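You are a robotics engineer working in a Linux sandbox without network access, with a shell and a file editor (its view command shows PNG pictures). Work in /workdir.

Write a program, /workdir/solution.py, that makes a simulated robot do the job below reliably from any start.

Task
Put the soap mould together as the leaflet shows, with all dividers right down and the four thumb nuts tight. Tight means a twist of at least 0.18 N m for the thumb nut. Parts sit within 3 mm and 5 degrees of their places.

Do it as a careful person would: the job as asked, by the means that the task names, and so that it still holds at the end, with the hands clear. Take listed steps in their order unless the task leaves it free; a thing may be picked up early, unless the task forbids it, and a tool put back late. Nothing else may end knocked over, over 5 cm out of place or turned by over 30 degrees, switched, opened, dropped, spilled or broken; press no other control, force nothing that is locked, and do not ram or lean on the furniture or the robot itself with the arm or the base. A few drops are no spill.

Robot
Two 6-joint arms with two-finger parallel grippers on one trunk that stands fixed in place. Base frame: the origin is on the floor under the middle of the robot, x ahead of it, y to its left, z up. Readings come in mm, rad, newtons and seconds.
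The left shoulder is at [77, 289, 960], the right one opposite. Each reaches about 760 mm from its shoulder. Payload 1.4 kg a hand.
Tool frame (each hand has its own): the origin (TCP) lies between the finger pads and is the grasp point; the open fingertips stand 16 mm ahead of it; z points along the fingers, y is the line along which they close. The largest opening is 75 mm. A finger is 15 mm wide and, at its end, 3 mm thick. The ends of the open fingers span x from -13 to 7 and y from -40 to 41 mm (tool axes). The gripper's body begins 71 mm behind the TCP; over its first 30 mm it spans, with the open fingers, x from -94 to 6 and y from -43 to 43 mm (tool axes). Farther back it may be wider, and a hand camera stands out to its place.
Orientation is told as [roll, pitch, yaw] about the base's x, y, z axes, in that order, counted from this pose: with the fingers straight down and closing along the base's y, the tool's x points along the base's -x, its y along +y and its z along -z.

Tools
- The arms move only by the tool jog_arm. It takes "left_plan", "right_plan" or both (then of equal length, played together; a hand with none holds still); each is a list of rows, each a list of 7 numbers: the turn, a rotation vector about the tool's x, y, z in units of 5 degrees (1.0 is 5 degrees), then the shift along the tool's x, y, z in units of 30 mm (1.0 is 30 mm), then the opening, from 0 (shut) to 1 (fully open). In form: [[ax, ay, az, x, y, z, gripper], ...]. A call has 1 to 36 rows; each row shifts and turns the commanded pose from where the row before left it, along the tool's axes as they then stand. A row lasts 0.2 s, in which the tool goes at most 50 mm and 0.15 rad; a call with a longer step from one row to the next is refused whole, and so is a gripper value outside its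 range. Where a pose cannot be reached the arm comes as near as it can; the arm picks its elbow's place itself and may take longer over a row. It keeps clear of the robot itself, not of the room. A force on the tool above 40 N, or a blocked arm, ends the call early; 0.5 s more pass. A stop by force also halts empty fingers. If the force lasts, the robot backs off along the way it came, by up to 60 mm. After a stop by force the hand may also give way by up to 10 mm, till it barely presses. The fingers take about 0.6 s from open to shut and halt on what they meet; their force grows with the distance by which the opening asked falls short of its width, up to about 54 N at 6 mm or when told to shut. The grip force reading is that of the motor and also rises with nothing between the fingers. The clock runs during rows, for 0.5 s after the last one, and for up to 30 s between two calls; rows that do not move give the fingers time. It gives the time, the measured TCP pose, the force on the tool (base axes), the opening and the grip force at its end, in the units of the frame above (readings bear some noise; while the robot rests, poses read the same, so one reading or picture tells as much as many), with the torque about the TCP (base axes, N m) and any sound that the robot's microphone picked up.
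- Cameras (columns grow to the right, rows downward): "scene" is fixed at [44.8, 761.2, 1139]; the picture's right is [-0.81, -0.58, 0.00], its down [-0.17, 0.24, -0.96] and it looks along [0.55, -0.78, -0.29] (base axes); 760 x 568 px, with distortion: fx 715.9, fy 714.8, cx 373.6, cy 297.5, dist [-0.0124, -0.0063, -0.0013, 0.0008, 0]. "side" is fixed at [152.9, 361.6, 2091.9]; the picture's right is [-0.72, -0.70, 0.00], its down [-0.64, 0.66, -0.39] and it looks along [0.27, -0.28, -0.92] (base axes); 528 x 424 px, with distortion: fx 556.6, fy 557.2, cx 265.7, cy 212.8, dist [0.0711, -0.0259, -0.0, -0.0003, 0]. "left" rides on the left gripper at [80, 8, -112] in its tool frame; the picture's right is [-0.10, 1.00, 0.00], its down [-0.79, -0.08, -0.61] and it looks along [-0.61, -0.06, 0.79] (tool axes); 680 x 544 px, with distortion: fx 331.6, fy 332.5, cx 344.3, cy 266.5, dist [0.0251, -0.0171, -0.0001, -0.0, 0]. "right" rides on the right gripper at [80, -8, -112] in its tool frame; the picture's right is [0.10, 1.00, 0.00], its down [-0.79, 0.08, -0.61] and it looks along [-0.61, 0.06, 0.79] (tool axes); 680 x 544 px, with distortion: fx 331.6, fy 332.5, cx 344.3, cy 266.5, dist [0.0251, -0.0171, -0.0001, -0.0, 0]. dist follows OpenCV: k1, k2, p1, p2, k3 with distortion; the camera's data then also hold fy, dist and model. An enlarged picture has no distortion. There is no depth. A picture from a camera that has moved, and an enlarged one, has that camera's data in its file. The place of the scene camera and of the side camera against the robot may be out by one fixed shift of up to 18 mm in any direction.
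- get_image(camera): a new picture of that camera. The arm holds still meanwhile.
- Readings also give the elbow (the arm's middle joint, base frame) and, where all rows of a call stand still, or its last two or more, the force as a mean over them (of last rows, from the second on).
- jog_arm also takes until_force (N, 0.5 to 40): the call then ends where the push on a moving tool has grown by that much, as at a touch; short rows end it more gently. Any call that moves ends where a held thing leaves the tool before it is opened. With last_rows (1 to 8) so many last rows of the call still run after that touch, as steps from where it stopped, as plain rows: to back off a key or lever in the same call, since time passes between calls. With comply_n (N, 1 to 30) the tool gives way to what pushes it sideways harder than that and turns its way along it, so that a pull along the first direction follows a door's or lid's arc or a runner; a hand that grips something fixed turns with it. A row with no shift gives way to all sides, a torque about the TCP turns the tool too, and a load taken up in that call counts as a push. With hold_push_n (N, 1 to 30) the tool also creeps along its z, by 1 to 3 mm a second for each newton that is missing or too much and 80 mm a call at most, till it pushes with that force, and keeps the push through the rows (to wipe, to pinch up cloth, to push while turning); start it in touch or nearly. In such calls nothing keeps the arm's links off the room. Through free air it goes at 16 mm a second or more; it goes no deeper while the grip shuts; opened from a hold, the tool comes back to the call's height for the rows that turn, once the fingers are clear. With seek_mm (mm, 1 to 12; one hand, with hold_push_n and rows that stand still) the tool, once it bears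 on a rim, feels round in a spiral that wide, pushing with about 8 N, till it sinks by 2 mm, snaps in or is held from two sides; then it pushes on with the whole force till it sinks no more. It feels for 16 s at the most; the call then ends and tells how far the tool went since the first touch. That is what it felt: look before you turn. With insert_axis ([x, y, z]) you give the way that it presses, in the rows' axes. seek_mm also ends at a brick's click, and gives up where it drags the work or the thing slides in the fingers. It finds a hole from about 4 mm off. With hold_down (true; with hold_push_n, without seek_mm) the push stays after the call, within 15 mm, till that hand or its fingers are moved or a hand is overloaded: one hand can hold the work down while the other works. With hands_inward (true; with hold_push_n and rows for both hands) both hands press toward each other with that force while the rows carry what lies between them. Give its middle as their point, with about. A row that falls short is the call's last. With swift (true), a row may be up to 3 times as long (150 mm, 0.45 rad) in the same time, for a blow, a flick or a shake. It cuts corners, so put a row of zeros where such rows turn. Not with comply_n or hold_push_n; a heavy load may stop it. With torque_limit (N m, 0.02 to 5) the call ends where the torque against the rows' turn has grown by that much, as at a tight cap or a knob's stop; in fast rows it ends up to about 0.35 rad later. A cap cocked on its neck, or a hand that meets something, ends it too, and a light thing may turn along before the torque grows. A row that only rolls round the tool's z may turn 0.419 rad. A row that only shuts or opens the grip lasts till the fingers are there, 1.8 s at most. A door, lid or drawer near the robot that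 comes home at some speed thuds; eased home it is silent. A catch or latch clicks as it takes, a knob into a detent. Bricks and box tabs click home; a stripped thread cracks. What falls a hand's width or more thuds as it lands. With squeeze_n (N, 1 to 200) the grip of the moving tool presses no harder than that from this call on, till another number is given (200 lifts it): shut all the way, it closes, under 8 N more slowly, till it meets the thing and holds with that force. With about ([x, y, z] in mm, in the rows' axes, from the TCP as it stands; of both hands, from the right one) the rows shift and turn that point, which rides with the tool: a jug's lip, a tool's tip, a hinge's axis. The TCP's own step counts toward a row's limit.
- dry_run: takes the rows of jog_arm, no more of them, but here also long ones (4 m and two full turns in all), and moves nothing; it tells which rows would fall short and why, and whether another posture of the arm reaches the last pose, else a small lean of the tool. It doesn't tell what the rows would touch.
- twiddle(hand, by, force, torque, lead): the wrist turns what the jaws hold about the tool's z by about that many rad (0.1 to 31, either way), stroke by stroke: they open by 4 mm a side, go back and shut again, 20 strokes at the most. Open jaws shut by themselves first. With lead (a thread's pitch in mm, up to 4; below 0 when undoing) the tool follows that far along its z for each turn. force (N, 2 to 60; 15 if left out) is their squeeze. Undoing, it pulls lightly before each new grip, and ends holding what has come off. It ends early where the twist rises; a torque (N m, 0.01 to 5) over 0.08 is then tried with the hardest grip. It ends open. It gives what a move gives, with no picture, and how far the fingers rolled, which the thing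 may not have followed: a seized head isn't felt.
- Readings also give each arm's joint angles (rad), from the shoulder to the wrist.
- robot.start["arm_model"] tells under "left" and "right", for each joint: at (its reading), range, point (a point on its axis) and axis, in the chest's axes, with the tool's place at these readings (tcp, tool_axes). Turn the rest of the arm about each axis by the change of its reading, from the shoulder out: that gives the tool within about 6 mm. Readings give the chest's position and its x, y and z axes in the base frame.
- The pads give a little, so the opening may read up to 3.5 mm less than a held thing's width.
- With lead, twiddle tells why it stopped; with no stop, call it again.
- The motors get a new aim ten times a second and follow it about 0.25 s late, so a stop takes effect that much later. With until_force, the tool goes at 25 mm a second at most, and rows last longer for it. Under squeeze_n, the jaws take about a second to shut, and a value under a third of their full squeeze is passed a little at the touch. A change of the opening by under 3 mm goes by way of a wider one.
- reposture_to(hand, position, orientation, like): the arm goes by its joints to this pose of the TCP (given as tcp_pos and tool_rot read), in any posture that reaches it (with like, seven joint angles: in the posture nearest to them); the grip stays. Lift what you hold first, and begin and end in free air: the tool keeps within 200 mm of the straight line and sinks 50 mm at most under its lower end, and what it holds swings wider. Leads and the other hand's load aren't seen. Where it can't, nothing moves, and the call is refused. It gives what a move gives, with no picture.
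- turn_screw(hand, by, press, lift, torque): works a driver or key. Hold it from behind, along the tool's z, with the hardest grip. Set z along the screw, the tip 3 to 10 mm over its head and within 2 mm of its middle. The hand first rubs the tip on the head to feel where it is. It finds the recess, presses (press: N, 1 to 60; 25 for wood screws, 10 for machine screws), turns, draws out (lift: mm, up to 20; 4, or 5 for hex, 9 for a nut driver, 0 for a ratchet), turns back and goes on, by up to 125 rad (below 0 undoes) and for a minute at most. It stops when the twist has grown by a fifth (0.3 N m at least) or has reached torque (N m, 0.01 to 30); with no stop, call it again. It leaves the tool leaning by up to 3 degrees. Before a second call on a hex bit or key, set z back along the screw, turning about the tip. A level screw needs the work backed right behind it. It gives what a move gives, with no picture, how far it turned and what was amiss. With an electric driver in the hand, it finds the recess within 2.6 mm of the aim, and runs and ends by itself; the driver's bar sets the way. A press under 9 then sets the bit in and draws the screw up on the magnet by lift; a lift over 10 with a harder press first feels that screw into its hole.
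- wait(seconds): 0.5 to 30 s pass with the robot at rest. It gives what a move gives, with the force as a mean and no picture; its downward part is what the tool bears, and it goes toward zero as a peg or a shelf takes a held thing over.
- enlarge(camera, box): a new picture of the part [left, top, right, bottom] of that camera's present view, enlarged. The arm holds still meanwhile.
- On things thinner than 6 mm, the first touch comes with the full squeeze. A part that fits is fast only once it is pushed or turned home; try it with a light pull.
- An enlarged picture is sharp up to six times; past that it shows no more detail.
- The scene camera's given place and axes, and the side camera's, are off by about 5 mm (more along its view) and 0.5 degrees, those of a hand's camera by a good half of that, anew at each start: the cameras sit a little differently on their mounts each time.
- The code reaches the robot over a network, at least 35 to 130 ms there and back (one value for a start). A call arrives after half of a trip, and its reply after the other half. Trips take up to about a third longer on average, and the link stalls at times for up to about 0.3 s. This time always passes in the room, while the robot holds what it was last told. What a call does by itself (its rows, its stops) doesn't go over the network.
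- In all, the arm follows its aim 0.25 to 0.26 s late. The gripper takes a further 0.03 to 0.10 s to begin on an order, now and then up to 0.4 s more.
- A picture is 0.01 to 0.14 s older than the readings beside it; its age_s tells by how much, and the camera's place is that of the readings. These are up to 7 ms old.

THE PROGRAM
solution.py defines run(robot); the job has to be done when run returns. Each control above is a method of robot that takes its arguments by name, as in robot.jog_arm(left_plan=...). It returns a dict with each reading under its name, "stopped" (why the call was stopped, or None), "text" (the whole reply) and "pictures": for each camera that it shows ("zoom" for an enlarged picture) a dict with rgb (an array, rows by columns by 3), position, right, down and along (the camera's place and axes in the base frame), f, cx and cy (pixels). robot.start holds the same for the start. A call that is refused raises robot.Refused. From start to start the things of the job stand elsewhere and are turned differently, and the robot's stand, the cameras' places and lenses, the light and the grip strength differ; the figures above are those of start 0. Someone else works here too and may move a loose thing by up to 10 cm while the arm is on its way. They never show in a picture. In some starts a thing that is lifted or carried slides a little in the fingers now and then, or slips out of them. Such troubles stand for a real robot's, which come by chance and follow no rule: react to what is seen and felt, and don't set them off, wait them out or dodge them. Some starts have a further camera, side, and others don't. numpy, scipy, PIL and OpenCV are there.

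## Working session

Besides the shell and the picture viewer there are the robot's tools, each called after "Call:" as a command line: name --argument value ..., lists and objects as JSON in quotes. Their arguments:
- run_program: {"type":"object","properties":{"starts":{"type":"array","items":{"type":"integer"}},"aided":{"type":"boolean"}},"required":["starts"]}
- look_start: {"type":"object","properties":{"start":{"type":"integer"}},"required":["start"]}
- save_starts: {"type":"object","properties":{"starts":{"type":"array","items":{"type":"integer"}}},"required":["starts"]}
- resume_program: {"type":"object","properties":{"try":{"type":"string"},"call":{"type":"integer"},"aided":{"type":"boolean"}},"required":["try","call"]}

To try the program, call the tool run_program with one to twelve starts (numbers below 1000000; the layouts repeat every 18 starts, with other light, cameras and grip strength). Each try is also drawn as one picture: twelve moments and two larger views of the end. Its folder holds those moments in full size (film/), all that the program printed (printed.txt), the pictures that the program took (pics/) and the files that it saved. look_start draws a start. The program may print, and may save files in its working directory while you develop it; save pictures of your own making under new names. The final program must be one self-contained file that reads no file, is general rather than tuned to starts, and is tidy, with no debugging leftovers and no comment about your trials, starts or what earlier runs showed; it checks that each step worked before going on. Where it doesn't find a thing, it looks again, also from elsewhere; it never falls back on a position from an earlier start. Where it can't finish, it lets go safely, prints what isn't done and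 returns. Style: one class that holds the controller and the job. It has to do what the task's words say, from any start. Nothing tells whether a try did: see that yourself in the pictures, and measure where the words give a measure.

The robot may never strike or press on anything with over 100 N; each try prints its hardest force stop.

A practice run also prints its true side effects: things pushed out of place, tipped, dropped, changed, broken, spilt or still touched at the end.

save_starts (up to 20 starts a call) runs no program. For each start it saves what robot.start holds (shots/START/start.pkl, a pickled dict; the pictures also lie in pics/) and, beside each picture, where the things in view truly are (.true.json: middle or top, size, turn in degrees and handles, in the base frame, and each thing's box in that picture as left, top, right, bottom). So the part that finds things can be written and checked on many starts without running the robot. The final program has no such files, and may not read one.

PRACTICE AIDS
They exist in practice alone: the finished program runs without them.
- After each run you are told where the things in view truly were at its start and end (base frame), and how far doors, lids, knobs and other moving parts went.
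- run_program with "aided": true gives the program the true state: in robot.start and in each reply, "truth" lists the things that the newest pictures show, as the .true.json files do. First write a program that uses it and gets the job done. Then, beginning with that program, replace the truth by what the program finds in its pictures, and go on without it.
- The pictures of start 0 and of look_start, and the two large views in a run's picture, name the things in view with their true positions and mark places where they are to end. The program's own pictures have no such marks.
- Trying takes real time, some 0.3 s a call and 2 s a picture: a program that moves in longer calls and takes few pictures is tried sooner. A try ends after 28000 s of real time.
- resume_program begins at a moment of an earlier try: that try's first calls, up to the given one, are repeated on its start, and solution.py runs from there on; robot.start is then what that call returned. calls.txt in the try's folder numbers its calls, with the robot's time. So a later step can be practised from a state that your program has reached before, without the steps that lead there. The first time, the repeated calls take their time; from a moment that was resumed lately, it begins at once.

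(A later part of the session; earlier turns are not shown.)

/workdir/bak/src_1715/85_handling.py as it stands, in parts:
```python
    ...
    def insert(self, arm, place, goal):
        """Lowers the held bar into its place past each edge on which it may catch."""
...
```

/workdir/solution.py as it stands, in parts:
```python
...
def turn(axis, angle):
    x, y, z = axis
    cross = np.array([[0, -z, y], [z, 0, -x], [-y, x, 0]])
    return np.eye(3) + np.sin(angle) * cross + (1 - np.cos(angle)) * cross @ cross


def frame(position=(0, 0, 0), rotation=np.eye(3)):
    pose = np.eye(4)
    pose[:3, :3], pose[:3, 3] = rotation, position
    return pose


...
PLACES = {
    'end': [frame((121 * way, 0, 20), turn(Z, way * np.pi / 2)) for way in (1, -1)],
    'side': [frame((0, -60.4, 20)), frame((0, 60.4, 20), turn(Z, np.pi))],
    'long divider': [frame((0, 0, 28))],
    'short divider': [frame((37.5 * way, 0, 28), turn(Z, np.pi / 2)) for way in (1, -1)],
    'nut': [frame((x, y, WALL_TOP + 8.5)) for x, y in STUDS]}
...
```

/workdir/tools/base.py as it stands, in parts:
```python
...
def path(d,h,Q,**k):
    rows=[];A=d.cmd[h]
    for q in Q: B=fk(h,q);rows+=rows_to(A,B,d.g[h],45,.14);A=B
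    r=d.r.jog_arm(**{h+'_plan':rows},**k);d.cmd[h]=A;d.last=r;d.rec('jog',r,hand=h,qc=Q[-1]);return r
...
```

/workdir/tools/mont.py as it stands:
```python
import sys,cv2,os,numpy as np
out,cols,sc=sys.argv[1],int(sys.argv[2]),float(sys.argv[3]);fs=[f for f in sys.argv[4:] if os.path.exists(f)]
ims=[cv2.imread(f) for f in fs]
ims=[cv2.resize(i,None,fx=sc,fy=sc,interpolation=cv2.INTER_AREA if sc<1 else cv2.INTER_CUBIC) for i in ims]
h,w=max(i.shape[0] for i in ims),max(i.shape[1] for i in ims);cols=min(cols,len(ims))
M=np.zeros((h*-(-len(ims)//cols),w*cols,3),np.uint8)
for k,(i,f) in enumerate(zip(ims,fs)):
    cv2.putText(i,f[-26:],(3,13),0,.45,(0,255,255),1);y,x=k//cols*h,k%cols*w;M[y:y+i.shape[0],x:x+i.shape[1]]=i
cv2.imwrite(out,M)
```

Call:
run_program --starts '[117,108,120,121,122,123,124,125,126,127,128,129]'

```text
start 117: the program ran to its end; ended at 1808 s after 583 calls; force stops 0; side effects: none; picture: runs/034_start117/film.png
truly, at the start (base frame, mm): mould base middle [493.0, 77.0, 779.0], turned -90.0 degrees; mould end middle [652.0, -196.0, 764.0], turned -24.0 degrees; mould side middle [587.0, 387.0, 766.0], turned 158.0 degrees; short divider middle [363.0, 317.0, 774.0], turned -90.0 degrees; mould end middle [504.0, -218.0, 766.0], turned -90.0 degrees; mould side middle [302.0, 291.0, 760.0], turned -83.0 degrees; short divider middle [363.0, -163.0, 774.0], turned -90.0 degrees; long divider middle [443.0, 372.0, 774.0], turned -90.0 degrees; thumb nut middle [396.0, -128.0, 755.0], turned -179.0 degrees; thumb nut middle [455.0, -222.0, 755.0], turned 92.0 degrees; thumb nut middle [423.0, -274.0, 755.0], turned -96.0 degrees; thumb nut middle [431.0, -350.0, 755.0], turned 9.0 degrees; mould kit board middle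 [463.0, 77.0, 752.0], turned -90.0 degrees
truly, at the end (base frame, mm): mould base middle [395.0, 47.0, 779.0], turned -89.0 degrees; mould end middle [395.0, 169.0, 782.0], turned 0.0 degrees; mould side middle [335.0, 48.0, 782.0], turned 91.0 degrees; short divider middle [396.0, 11.0, 790.0], turned -179.0 degrees; mould end middle [397.0, -73.0, 782.0], turned -179.0 degrees; mould side middle [457.0, 49.0, 782.0], turned -89.0 degrees; short divider middle [396.0, 86.0, 790.0], turned 1.0 degrees; long divider middle [396.0, 48.0, 790.0], turned 91.0 degrees; thumb nut middle [476.0, 169.0, 811.0], turned 139.0 degrees; thumb nut middle [312.0, 167.0, 811.0], turned 126.0 degrees; thumb nut middle [479.0, -73.0, 811.0], turned -87.0 degrees; thumb nut middle [315.0, -75.0, 811.0], turned 24.0 degrees
Setback: the side lies otherwise than it seemed to
Setback: the side lies otherwise than it seemed to
Setback: the nut is not where it was
The mould is assembled and its nuts are tight.

start 108: the program ran to its end; ended at 1886 s after 613 calls; force stops 0; side effects: none; picture: runs/034_start108/film.png
truly, at the start (base frame, mm): mould base middle [584.0, 27.0, 779.0], turned -89.0 degrees; mould end middle [721.0, -286.0, 765.0], turned -136.0 degrees; mould side middle [650.0, 323.0, 766.0], turned -89.0 degrees; short divider middle [451.0, 265.0, 774.0], turned -89.0 degrees; mould end middle [585.0, -238.0, 766.0], turned -78.0 degrees; mould side middle [590.0, 322.0, 766.0], turned -89.0 degrees; short divider middle [457.0, -215.0, 774.0], turned -89.0 degrees; long divider middle [530.0, 321.0, 774.0], turned -89.0 degrees; thumb nut middle [527.0, -179.0, 755.0], turned -89.0 degrees; thumb nut middle [501.0, -227.0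, 755.0], turned -116.0 degrees; thumb nut middle [527.0, -391.0, 755.0], turned 137.0 degrees; thumb nut middle [576.0, -446.0, 748.0], turned -110.0 degrees; mould kit board middle [554.0, 26.0, 752.0], turned -89.0 degrees
truly, at the end (base frame, mm): mould base middle [468.0, 18.0, 779.0], turned -88.0 degrees; mould end middle [463.0, 140.0, 782.0], turned 2.0 degrees; mould side middle [528.0, 20.0, 782.0], turned -88.0 degrees; short divider middle [466.0, 55.0, 790.0], turned 2.0 degrees; mould end middle [472.0, -103.0, 782.0], turned -178.0 degrees; mould side middle [407.0, 15.0, 782.0], turned 92.0 degrees; short divider middle [469.0, -20.0, 790.0], turned -178.0 degrees; long divider middle [468.0, 18.0, 790.0], turned 92.0 degrees; thumb nut middle [555.0, -99.0, 811.0], turned -110.0 degrees; thumb nut middle [545.0, 143.0, 811.0], turned -157.0 degrees; thumb nut middle [381.0, 136.0, 811.0], turned 162.0 degrees; thumb nut middle [391.0, -106.0, 811.0], turned -23.0 degrees
The mould is assembled and its nuts are tight.

start 120: the program ran to its end; ended at 1836 s after 591 calls; force stops 0; side effects: none; picture: runs/034_start120/film.png
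truly, at the start (base frame, mm): mould base middle [444.0, -31.0, 779.0], turned 178.0 degrees; mould end middle [593.0, -381.0, 766.0], turned 80.0 degrees; mould side middle [685.0, 331.0, 763.0], turned -139.0 degrees; short divider middle [356.0, 218.0, 774.0], turned -90.0 degrees; mould end middle [351.0, -459.0, 766.0], turned -124.0 degrees; mould side middle [496.0, 273.0, 766.0], turned -90.0 degrees; short divider middle [356.0, -262.0, 774.0], turned -90.0 degrees; long divider middle [436.0, 273.0, 774.0], turned -90.0 degrees; thumb nut middle [445.0, -208.0, 755.0], turned -14.0 degrees; thumb nut middle [426.0, -287.0, 755.0], turned -90.0 degrees; thumb nut middle [466.0, -358.0, 755.0], turned 171.0 degrees; thumb nut middle [509.0, -474.0, 752.0], turned 1.0 degrees; mould kit board middle [456.0, -22.0, 752.0], turned -90.0 degrees
truly, at the end (base frame, mm): mould base middle [403.0, -18.0, 779.0], turned -92.0 degrees; mould end middle [406.0, 104.0, 782.0], turned -2.0 degrees; mould side middle [342.0, -15.0, 782.0], turned 88.0 degrees; short divider middle [404.0, 21.0, 790.0], turned -2.0 degrees; mould end middle [399.0, -138.0, 782.0], turned 178.0 degrees; mould side middle [463.0, -19.0, 782.0], turned -92.0 degrees; short divider middle [402.0, -54.0, 790.0], turned -2.0 degrees; long divider middle [403.0, -17.0, 790.0], turned 88.0 degrees; thumb nut middle [481.0, -141.0, 811.0], turned -16.0 degrees; thumb nut middle [489.0, 101.0, 811.0], turned -138.0 degrees; thumb nut middle [325.0, 106.0, 811.0], turned -150.0 degrees; thumb nut middle [317.0, -136.0, 811.0], turned 118.0 degrees
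Setback: the nut is not where it was
Setback: the nut is not where it was
The mould is assembled and its nuts are tight.

start 121: the program ran to its end; ended at 2131 s after 738 calls; force stops 0; side effects: none; picture: runs/034_start121/film.png
truly, at the start (base frame, mm): mould base middle [584.0, 6.0, 779.0], turned -89.0 degrees; mould end middle [704.0, -343.0, 766.0], turned -54.0 degrees; mould side middle [504.0, 305.0, 766.0], turned -88.0 degrees; short divider middle [449.0, 243.0, 774.0], turned -89.0 degrees; mould end middle [423.0, -222.0, 766.0], turned 86.0 degrees; mould side middle [588.0, 301.0, 766.0], turned -89.0 degrees; short divider middle [459.0, -237.0, 774.0], turned -89.0 degrees; long divider middle [528.0, 300.0, 774.0], turned -89.0 degrees; thumb nut middle [495.0, -218.0, 755.0], turned -121.0 degrees; thumb nut middle [553.0, -263.0, 755.0], turned 128.0 degrees; thumb nut middle [506.0, -371.0, 755.0], turned -163.0 degrees; thumb nut middle [602.0, -416.0, 755.0], turned 178.0 degrees; mould kit board middle [554.0, 5.0, 752.0], turned -89.0 degrees
truly, at the end (base frame, mm): mould base middle [455.0, 20.0, 779.0], turned -89.0 degrees; mould end middle [452.0, 141.0, 782.0], turned 1.0 degrees; mould side middle [395.0, 17.0, 782.0], turned -88.0 degrees; short divider middle [454.0, 56.0, 790.0], turned 1.0 degrees; mould end middle [458.0, -102.0, 782.0], turned -179.0 degrees; mould side middle [516.0, 20.0, 782.0], turned -89.0 degrees; short divider middle [456.0, -19.0, 790.0], turned -179.0 degrees; long divider middle [455.0, 19.0, 790.0], turned -88.0 degrees; thumb nut middle [539.0, -99.0, 811.0], turned -124.0 degrees; thumb nut middle [534.0, 143.0, 811.0], turned 88.0 degrees; thumb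 nut middle [370.0, 139.0, 811.0], turned -133.0 degrees; thumb nut middle [375.0, -103.0, 811.0], turned -156.0 degrees
Setback: the end has slipped
Setback: there is no free way for the left arm
The mould is assembled and its nuts are tight.

start 122: the program ran to its end; ended at 2137 s after 739 calls; force stops 0; side effects: none; picture: runs/034_start122/film.png
truly, at the start (base frame, mm): mould base middle [487.0, 91.0, 779.0], turned -90.0 degrees; mould end middle [639.0, -238.0, 764.0], turned 129.0 degrees; mould side middle [556.0, 386.0, 766.0], turned -90.0 degrees; short divider middle [356.0, 330.0, 774.0], turned -90.0 degrees; mould end middle [498.0, -204.0, 766.0], turned -90.0 degrees; mould side middle [496.0, 386.0, 766.0], turned -90.0 degrees; short divider middle [358.0, -150.0, 774.0], turned -90.0 degrees; long divider middle [436.0, 386.0, 774.0], turned -90.0 degrees; thumb nut middle [427.0, -89.0, 755.0], turned -9.0 degrees; thumb nut middle [389.0, -190.0, 755.0], turned 8.0 degrees; thumb nut middle [444.0, -229.0, 755.0], turned 35.0 degrees; thumb nut middle [453.0, -347.0, 751.0], turned -21.0 degrees; mould kit board middle [457.0, 91.0, 752.0], turned -90.0 degrees; soap mould leaflet middle [717.0, 88.0, 873.0], turned -89.0 degrees
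truly, at the end (base frame, mm): mould base middle [414.0, 80.0, 779.0], turned -91.0 degrees; mould end middle [416.0, 202.0, 782.0], turned 179.0 degrees; mould side middle [353.0, 80.0, 782.0], turned 89.0 degrees; short divider middle [414.0, 117.0, 790.0], turned -1.0 degrees; mould end middle [413.0, -42.0, 782.0], turned 179.0 degrees; mould side middle [475.0, 78.0, 782.0], turned -91.0 degrees; short divider middle [414.0, 41.0, 790.0], turned 179.0 degrees; long divider middle [414.0, 79.0, 790.0], turned 89.0 degrees; thumb nut middle [498.0, 199.0, 811.0], turned -70.0 degrees; thumb nut middle [494.0, -43.0, 811.0], turned 10.0 degrees; thumb nut middle [334.0, 202.0, 811.0], turned 73.0 degrees; thumb nut middle [330.0, -39.0, 811.0], turned -1.0 degrees
Setback: the short divider does not go in
Setback: the short divider does not go in
Setback: the short divider does not go in
Setback: the short divider does not come down
The mould is assembled and its nuts are tight.

start 123: the program ran to its end; ended at 1878 s after 587 calls; force stops 0; side effects: none; picture: runs/034_start123/film.png
truly, at the start (base frame, mm): mould base middle [574.0, 87.0, 779.0], turned -90.0 degrees; mould end middle [629.0, -308.0, 766.0], turned 93.0 degrees; mould side middle [708.0, 438.0, 760.0], turned -88.0 degrees; short divider middle [444.0, 326.0, 774.0], turned -90.0 degrees; mould end middle [476.0, -361.0, 765.0], turned -89.0 degrees; mould side middle [584.0, 382.0, 766.0], turned -90.0 degrees; short divider middle [444.0, -154.0, 774.0], turned -90.0 degrees; long divider middle [524.0, 381.0, 774.0], turned -90.0 degrees; thumb nut middle [514.0, -119.0, 755.0], turned -90.0 degrees; thumb nut middle [533.0, -177.0, 755.0], turned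 -109.0 degrees; thumb nut middle [514.0, -239.0, 755.0], turned -90.0 degrees; thumb nut middle [521.0, -362.0, 752.0], turned -5.0 degrees; mould kit board middle [544.0, 86.0, 752.0], turned -90.0 degrees
truly, at the end (base frame, mm): mould base middle [448.0, 62.0, 779.0], turned -88.0 degrees; mould end middle [454.0, -60.0, 782.0], turned -178.0 degrees; mould side middle [388.0, 58.0, 782.0], turned 92.0 degrees; short divider middle [447.0, 97.0, 790.0], turned 2.0 degrees; mould end middle [444.0, 183.0, 782.0], turned 2.0 degrees; mould side middle [510.0, 62.0, 782.0], turned -88.0 degrees; short divider middle [451.0, 23.0, 790.0], turned -178.0 degrees; long divider middle [449.0, 60.0, 790.0], turned 92.0 degrees; thumb nut middle [362.0, 179.0, 811.0], turned -59.0 degrees; thumb nut middle [526.0, 186.0, 811.0], turned -143.0 degrees; thumb nut middle [535.0, -56.0, 811.0], turned -89.0 degrees; thumb nut middle [371.0, -62.0, 811.0], turned 30.0 degrees
Setback: the nut is not where it was
The mould is assembled and its nuts are tight.

start 124: the program ran to its end; ended at 1686 s after 527 calls; force stops 0; side effects: none; picture: runs/034_start124/film.png
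truly, at the start (base frame, mm): mould base middle [486.0, 78.0, 779.0], turned -90.0 degrees; mould end middle [477.0, -393.0, 764.0], turned -30.0 degrees; mould side middle [650.0, 408.0, 764.0], turned -46.0 degrees; short divider middle [356.0, 318.0, 774.0], turned -90.0 degrees; mould end middle [637.0, -190.0, 764.0], turned 160.0 degrees; mould side middle [496.0, 373.0, 766.0], turned -90.0 degrees; short divider middle [356.0, -162.0, 774.0], turned -90.0 degrees; long divider middle [436.0, 373.0, 774.0], turned -90.0 degrees; thumb nut middle [387.0, -128.0, 755.0], turned 103.0 degrees; thumb nut middle [426.0, -187.0, 755.0], turned -90.0 degrees; thumb nut middle [426.0, -247.0, 755.0], turned -90.0 degrees; thumb nut middle [407.0, -286.0, 755.0], turned -1.0 degrees; mould kit board middle [456.0, 78.0, 752.0], turned -90.0 degrees; soap mould leaflet middle [725.0, 86.0, 873.0], turned -91.0 degrees
truly, at the end (base frame, mm): mould base middle [414.0, 58.0, 779.0], turned -89.0 degrees; mould end middle [414.0, 180.0, 782.0], turned 1.0 degrees; mould side middle [355.0, 56.0, 782.0], turned 91.0 degrees; short divider middle [416.0, 94.0, 790.0], turned 1.0 degrees; mould end middle [417.0, -64.0, 782.0], turned -179.0 degrees; mould side middle [476.0, 58.0, 782.0], turned -89.0 degrees; short divider middle [416.0, 20.0, 790.0], turned -179.0 degrees; long divider middle [416.0, 57.0, 790.0], turned -89.0 degrees; thumb nut middle [495.0, 180.0, 811.0], turned 124.0 degrees; thumb nut middle [331.0, 178.0, 811.0], turned -55.0 degrees; thumb nut middle [334.0, -64.0, 811.0], turned -74.0 degrees; thumb nut middle [498.0, -62.0, 811.0], turned 7.0 degrees
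The mould is assembled and its nuts are tight.

start 125: the program ran to its end; ended at 1852 s after 568 calls; force stops 0; side effects: none; picture: runs/034_start125/film.png
truly, at the start (base frame, mm): mould base middle [536.0, 78.0, 779.0], turned -90.0 degrees; mould end middle [626.0, -310.0, 766.0], turned 100.0 degrees; mould side middle [350.0, 322.0, 760.0], turned -91.0 degrees; short divider middle [406.0, 318.0, 774.0], turned -90.0 degrees; mould end middle [546.0, -217.0, 766.0], turned -90.0 degrees; mould side middle [647.0, 433.0, 766.0], turned -140.0 degrees; short divider middle [406.0, -162.0, 774.0], turned -90.0 degrees; long divider middle [486.0, 373.0, 774.0], turned -90.0 degrees; thumb nut middle [451.0, -92.0, 755.0], turned -149.0 degrees; thumb nut middle [460.0, -163.0, 755.0], turned -134.0 degrees; thumb nut middle [433.0, -261.0, 755.0], turned 129.0 degrees; thumb nut middle [507.0, -341.0, 755.0], turned -106.0 degrees; mould kit board middle [506.0, 78.0, 752.0], turned -90.0 degrees
truly, at the end (base frame, mm): mould base middle [433.0, 51.0, 779.0], turned -92.0 degrees; mould end middle [437.0, 172.0, 782.0], turned 178.0 degrees; mould side middle [494.0, 47.0, 782.0], turned -92.0 degrees; short divider middle [435.0, 87.0, 790.0], turned -2.0 degrees; mould end middle [429.0, -71.0, 782.0], turned 178.0 degrees; mould side middle [372.0, 51.0, 782.0], turned 88.0 degrees; short divider middle [432.0, 11.0, 790.0], turned 178.0 degrees; long divider middle [433.0, 49.0, 790.0], turned 88.0 degrees; thumb nut middle [347.0, -68.0, 811.0], turned -25.0 degrees; thumb nut middle [518.0, 169.0, 811.0], turned 141.0 degrees; thumb nut middle [355.0, 174.0, 811.0], turned 162.0 degrees; thumb nut middle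 [511.0, -73.0, 811.0], turned -105.0 degrees
Setback: the nut cannot be reached
The mould is assembled and its nuts are tight.

start 126: the program ran to its end; ended at 1949 s after 691 calls; force stops 0; side effects: none; picture: runs/034_start126/film.png
truly, at the start (base frame, mm): mould base middle [584.0, 27.0, 779.0], turned -89.0 degrees; mould end middle [721.0, -286.0, 765.0], turned -136.0 degrees; mould side middle [650.0, 323.0, 766.0], turned -89.0 degrees; short divider middle [451.0, 265.0, 774.0], turned -89.0 degrees; mould end middle [585.0, -238.0, 766.0], turned -78.0 degrees; mould side middle [590.0, 322.0, 766.0], turned -89.0 degrees; short divider middle [457.0, -215.0, 774.0], turned -89.0 degrees; long divider middle [530.0, 321.0, 774.0], turned -89.0 degrees; thumb nut middle [527.0, -179.0, 755.0], turned -89.0 degrees; thumb nut middle [501.0, -227.0, 755.0], turned -116.0 degrees; thumb nut middle [527.0, -391.0, 755.0], turned 137.0 degrees; thumb nut middle [576.0, -446.0, 748.0], turned -110.0 degrees; mould kit board middle [554.0, 26.0, 752.0], turned -89.0 degrees
truly, at the end (base frame, mm): mould base middle [463.0, 25.0, 779.0], turned -88.0 degrees; mould end middle [457.0, 146.0, 782.0], turned 2.0 degrees; mould side middle [523.0, 27.0, 782.0], turned -88.0 degrees; short divider middle [461.0, 62.0, 790.0], turned 2.0 degrees; mould end middle [468.0, -96.0, 782.0], turned -178.0 degrees; mould side middle [402.0, 23.0, 782.0], turned 93.0 degrees; short divider middle [464.0, -13.0, 790.0], turned -178.0 degrees; long divider middle [463.0, 25.0, 790.0], turned 93.0 degrees; thumb nut middle [540.0, 149.0, 811.0], turned -131.0 degrees; thumb nut middle [376.0, 143.0, 811.0], turned -86.0 degrees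; thumb nut middle [549.0, -93.0, 811.0], turned 132.0 degrees; thumb nut middle [385.0, -99.0, 811.0], turned -31.0 degrees
The mould is assembled and its nuts are tight.

start 127: the program ran to its end; ended at 1950 s after 683 calls; force stops 0; side effects: none; picture: runs/034_start127/film.png
truly, at the start (base frame, mm): mould base middle [477.0, 75.0, 779.0], turned -90.0 degrees; mould end middle [694.0, -196.0, 764.0], turned 160.0 degrees; mould side middle [681.0, 426.0, 764.0], turned 59.0 degrees; short divider middle [406.0, 318.0, 774.0], turned -90.0 degrees; mould end middle [419.0, -387.0, 764.0], turned 67.0 degrees; mould side middle [546.0, 373.0, 766.0], turned -90.0 degrees; short divider middle [406.0, -162.0, 774.0], turned -90.0 degrees; long divider middle [486.0, 373.0, 774.0], turned -90.0 degrees; thumb nut middle [495.0, -112.0, 755.0], turned -46.0 degrees; thumb nut middle [476.0, -187.0, 755.0], turned -90.0 degrees; thumb nut middle [476.0, -247.0, 755.0], turned -90.0 degrees; thumb nut middle [622.0, -313.0, 755.0], turned -131.0 degrees; mould kit board middle [506.0, 78.0, 752.0], turned -90.0 degrees
truly, at the end (base frame, mm): mould base middle [434.0, 63.0, 779.0], turned -90.0 degrees; mould end middle [435.0, 185.0, 782.0], turned 180.0 degrees; mould side middle [375.0, 62.0, 782.0], turned -90.0 degrees; short divider middle [436.0, 99.0, 790.0], turned 0.0 degrees; mould end middle [435.0, -59.0, 782.0], turned -180.0 degrees; mould side middle [496.0, 62.0, 782.0], turned -90.0 degrees; short divider middle [436.0, 25.0, 790.0], turned -180.0 degrees; long divider middle [435.0, 62.0, 790.0], turned -90.0 degrees; thumb nut middle [516.0, 184.0, 811.0], turned -104.0 degrees; thumb nut middle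 [352.0, 184.0, 811.0], turned -56.0 degrees; thumb nut middle [516.0, -58.0, 811.0], turned -88.0 degrees; thumb nut middle [352.0, -58.0, 811.0], turned -117.0 degrees
Setback: the side does not go in
The mould is assembled and its nuts are tight.

start 128: the program ran to its end; ended at 1794 s after 564 calls; force stops 0; side effects: none; picture: runs/034_start128/film.png
truly, at the start (base frame, mm): mould base middle [542.0, -7.0, 779.0], turned 93.0 degrees; mould end middle [673.0, -305.0, 765.0], turned 33.0 degrees; mould side middle [703.0, 225.0, 764.0], turned 9.0 degrees; short divider middle [406.0, 218.0, 774.0], turned -90.0 degrees; mould end middle [549.0, -302.0, 766.0], turned 93.0 degrees; mould side middle [546.0, 273.0, 766.0], turned -90.0 degrees; short divider middle [406.0, -262.0, 774.0], turned -90.0 degrees; long divider middle [486.0, 273.0, 774.0], turned -90.0 degrees; thumb nut middle [437.0, -240.0, 755.0], turned 73.0 degrees; thumb nut middle [499.0, -336.0, 755.0], turned -13.0 degrees; thumb nut middle [451.0, -352.0, 755.0], turned -114.0 degrees; thumb nut middle [590.0, -436.0, 755.0], turned 157.0 degrees; mould kit board middle [506.0, -22.0, 752.0], turned -90.0 degrees
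truly, at the end (base frame, mm): mould base middle [434.0, -3.0, 779.0], turned 89.0 degrees; mould end middle [436.0, 118.0, 782.0], turned 0.0 degrees; mould side middle [373.0, -4.0, 782.0], turned -91.0 degrees; short divider middle [435.0, 33.0, 790.0], turned -1.0 degrees; mould end middle [432.0, -125.0, 782.0], turned 179.0 degrees; mould side middle [495.0, -5.0, 782.0], turned -91.0 degrees; short divider middle [433.0, -42.0, 790.0], turned 179.0 degrees; long divider middle [434.0, -4.0, 790.0], turned -91.0 degrees; thumb nut middle [515.0, -125.0, 811.0], turned 69.0 degrees; thumb nut middle [353.0, 119.0, 811.0], turned 15.0 degrees; thumb nut middle [517.0, 117.0, 811.0], turned -157.0 degrees; thumb nut middle [351.0, -123.0, 811.0], turned 162.0 degrees
The mould is assembled and its nuts are tight.

start 129: the program ran to its end; ended at 1854 s after 594 calls; force stops 0; side effects: none; picture: runs/034_start129/film.png
truly, at the start (base frame, mm): mould base middle [577.0, 39.0, 779.0], turned -91.0 degrees; mould end middle [678.0, -330.0, 766.0], turned -72.0 degrees; mould side middle [728.0, 307.0, 765.0], turned 3.0 degrees; short divider middle [450.0, 281.0, 774.0], turned -91.0 degrees; mould end middle [583.0, -256.0, 766.0], turned -91.0 degrees; mould side middle [481.0, 409.0, 766.0], turned 91.0 degrees; short divider middle [444.0, -199.0, 774.0], turned -91.0 degrees; long divider middle [531.0, 335.0, 774.0], turned -91.0 degrees; thumb nut middle [514.0, -165.0, 755.0], turned -91.0 degrees; thumb nut middle [510.0, -215.0, 755.0], turned -147.0 degrees; thumb nut middle [513.0, -285.0, 755.0], turned -91.0 degrees; thumb nut middle [458.0, -316.0, 755.0], turned 14.0 degrees; mould kit board middle [547.0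, 39.0, 752.0], turned -91.0 degrees
truly, at the end (base frame, mm): mould base middle [473.0, 15.0, 779.0], turned -91.0 degrees; mould end middle [475.0, 137.0, 782.0], turned -1.0 degrees; mould side middle [413.0, 15.0, 782.0], turned -91.0 degrees; short divider middle [474.0, 51.0, 790.0], turned -1.0 degrees; mould end middle [471.0, -107.0, 782.0], turned 179.0 degrees; mould side middle [534.0, 13.0, 782.0], turned -91.0 degrees; short divider middle [473.0, -24.0, 790.0], turned 179.0 degrees; long divider middle [473.0, 14.0, 790.0], turned 89.0 degrees; thumb nut middle [552.0, -108.0, 811.0], turned -97.0 degrees; thumb nut middle [558.0, 134.0, 811.0], turned 173.0 degrees; thumb nut middle [394.0, 138.0, 811.0], turned -63.0 degrees; thumb nut middle [388.0, -104.0, 811.0], turned 17.0 degrees
The mould is assembled and its nuts are tight.
```

```bash
cd /workdir; grep -n "^PLACES" -A8 solution.py; grep -n "^STUDS" solution.py; cat > /tmp/chk.py <<'E'
import sys,numpy as np
sys.path.insert(0,'/workdir');import solution as S
# base(x,y,deg); end,side,short,end,side,short,long (x,y,z,deg); 4 nuts
D={117:((395,47,-89),[(395,169,782,0),(335,48,782,91),(396,11,790,-179),(397,-73,782,-179),(457,49,782,-89),(396,86,790,1),(396,48,790,91)],[(476,169),(312,167),(479,-73),(315,-75)]),
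108:((468,18,-88),[(463,140,782,2),(528,20,782,-88),(466,55,790,2),(472,-103,782,-178),(407,15,782,92),(469,-20,790,-178),(468,18,790,92)],[(555,-99),(545,143),(381,136),(391,-106)]),
120:((403,-18,-92),[(406,104,782,-2),(342,-15,782,88),(404,21,790,-2),(399,-138,782,178),(463,-19,782,-92),(402,-54,790,-2),(403,-17,790,88)],[(481,-141),(489,101),(325,106),(317,-136)]),
121:((455,20,-89),[(452,141,782,1),(395,17,782,-88),(454,56,790,1),(458,-102,782,-179),(516,20,782,-89),(456,-19,790,-179),(455,19,790,-88)],[(539,-99),(534,143),(370,139),(375,-103)]),
122:((414,80,-91),[(416,202,782,179),(353,80,782,89),(414,117,790,-1),(413,-42,782,179),(475,78,782,-91),(414,41,790,179),(414,79,790,89)],[(498,199),(494,-43),(334,202),(330,-39)]),
123:((448,62,-88),[(454,-60,782,-178),(388,58,782,92),(447,97,790,2),(444,183,782,2),(510,62,782,-88),(451,23,790,-178),(449,60,790,92)],[(362,179),(526,186),(535,-56),(371,-62)]),
124:((414,58,-89),[(414,180,782,1),(355,56,782,91),(416,94,790,1),(417,-64,782,-179),(476,58,782,-89),(416,20,790,-179),(416,57,790,-89)],[(495,180),(331,178),(334,-64),(498,-62)]),
125:((433,51,-92),[(437,172,782,178),(494,47,782,-92),(435,87,790,-2),(429,-71,782,178),(372,51,782,88),(432,11,790,178),(433,49,790,88)],[(347,-68),(518,169),(355,174),(511,-73)]),
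126:((463,25,-88),[(457,146,782,2),(523,27,782,-88),(461,62,790,2),(468,-96,782,-178),(402,23,782,93),(464,-13,790,-178),(463,25,790,93)],[(540,149),(376,143),(549,-93),(385,-99)]),
127:((434,63,-90),[(435,185,782,180),(375,62,782,-90),(436,99,790,0),(435,-59,782,-180),(496,62,782,-90),(436,25,790,-180),(435,62,790,-90)],[(516,184),(352,184),(516,-58),(352,-58)]),
128:((434,-3,89),[(436,118,782,0),(373,-4,782,-91),(435,33,790,-1),(432,-125,782,179),(495,-5,782,-91),(433,-42,790,179),(434,-4,790,-91)],[(515,-125),(353,119),(517,117),(351,-123)]),
129:((473,15,-91),[(475,137,782,-1),(413,15,782,-91),(474,51,790,-1),(471,-107,782,179),(534,13,782,-91),(473,-24,790,179),(473,14,790,89)],[(552,-108),(558,134),(394,138),(388,-104)])}
K=['end','side','short divider','end','side','short divider','long divider']
for s,(b,parts,nuts) in D.items():
    T=S.frame((b[0],b[1],761.5),S.turn(S.Z,np.radians(b[2])));e=[];an=[]
    for k,p in [*zip(K,parts),*(('nut',(*n,811,b[2])) for n in nuts)]:
        e.append(min(np.linalg.norm((T@q)[:3,3]-p[:3]) for q in S.PLACES[k]));an.append(abs((p[3]-b[2]+45)%90-45))
    print(s,'worst mm %.1f'%max(e),'worst deg',max(an))
E
python3 /tmp/chk.py; rm -rf __pycache__; python3 tools/mont.py v/m.jpg 4 0.62 $(for s in 117 108 120 121 122 123 124 125 126 127 128 129; do ls runs/034_start$s/film/11_*; done); cmp solution.py bak/final_c.py && cmp solution.py runs/034_start129/solution.py && echo same
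```

```text
360:PLACES = {
361-    'end': [frame((121 * way, 0, 20), turn(Z, way * np.pi / 2)) for way in (1, -1)],
362-    'side': [frame((0, -60.4, 20)), frame((0, 60.4, 20), turn(Z, np.pi))],
363-    'long divider': [frame((0, 0, 28))],
364-    'short divider': [frame((37.5 * way, 0, 28), turn(Z, np.pi / 2)) for way in (1, -1)],
365-    'nut': [frame((x, y, WALL_TOP + 8.5)) for x, y in STUDS]}
366-GUIDES = {'side': 'end', 'long divider': 'end', 'short divider': 'side'}
367-
368-
212:STUDS = np.array([(121, 82), (-121, 82), (-121, -82), (121, -82)], float)
117 worst mm 2.4 worst deg 1
108 worst mm 1.7 worst deg 0
120 worst mm 1.7 worst deg 0
121 worst mm 2.0 worst deg 1
122 worst mm 1.7 worst deg 0
123 worst mm 2.7 worst deg 0
124 worst mm 3.1 worst deg 0
125 worst mm 2.6 worst deg 0
126 worst mm 1.8 worst deg 1
127 worst mm 2.5 worst deg 0
128 worst mm 2.2 worst deg 1
129 worst mm 1.7 worst deg 0
same
```

View /workdir/v/m.jpg

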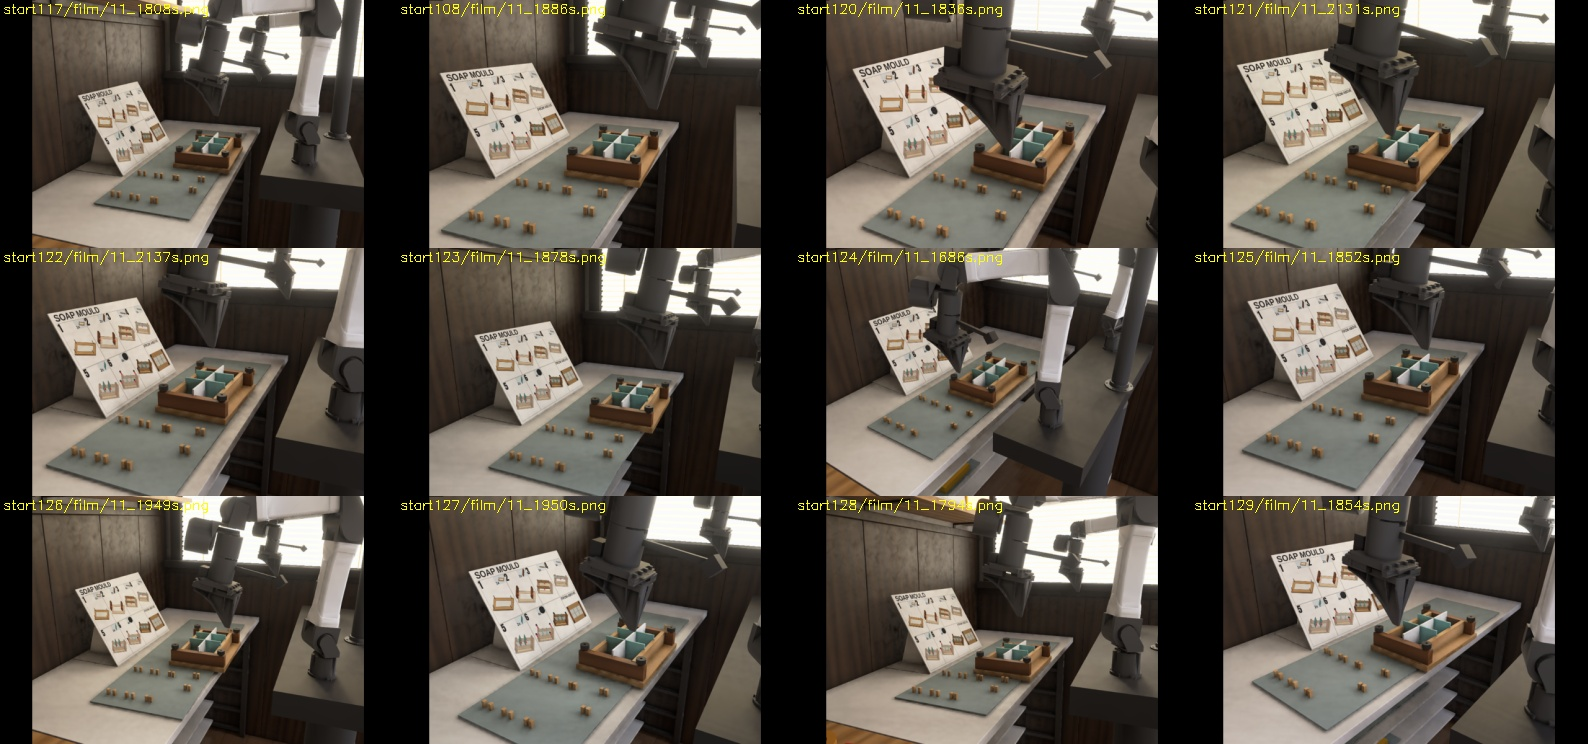

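```bash
cd /workdir; cat >> /tmp/chk.py <<'E'
print('frame fitted to the four nuts and the base')
for s,(b,parts,nuts) in D.items():
    R=S.turn(S.Z,np.radians(b[2]))[:2,:2];N=np.array(nuts,float);c=np.vstack([N,b[:2]]).mean(0)
    M=np.array([min(S.STUDS,key=lambda q:np.linalg.norm(R@q+c-n)) for n in N]);d=N-c
    a=np.arctan2((M[:,0]*d[:,1]-M[:,1]*d[:,0]).sum(),(M*d).sum());T=S.frame((*c,761.5),S.turn(S.Z,a))
    e=[min(np.linalg.norm((T@q)[:3,3]-p[:3]) for q in S.PLACES[k]) for k,p in zip(K,parts)]
    print(s,'%.1f'%max(e),K[int(np.argmax(e))])
E
python3 -B /tmp/chk.py | tail -13; cmp solution.py bak/final_c.py && echo final
```

```text
frame fitted to the four nuts and the base
117 1.9 short divider
108 1.3 end
120 1.2 short divider
121 1.9 side
122 1.6 short divider
123 2.5 side
124 2.6 short divider
125 2.2 short divider
126 1.2 end
127 2.5 short divider
128 1.8 side
129 1.8 short divider
final
```

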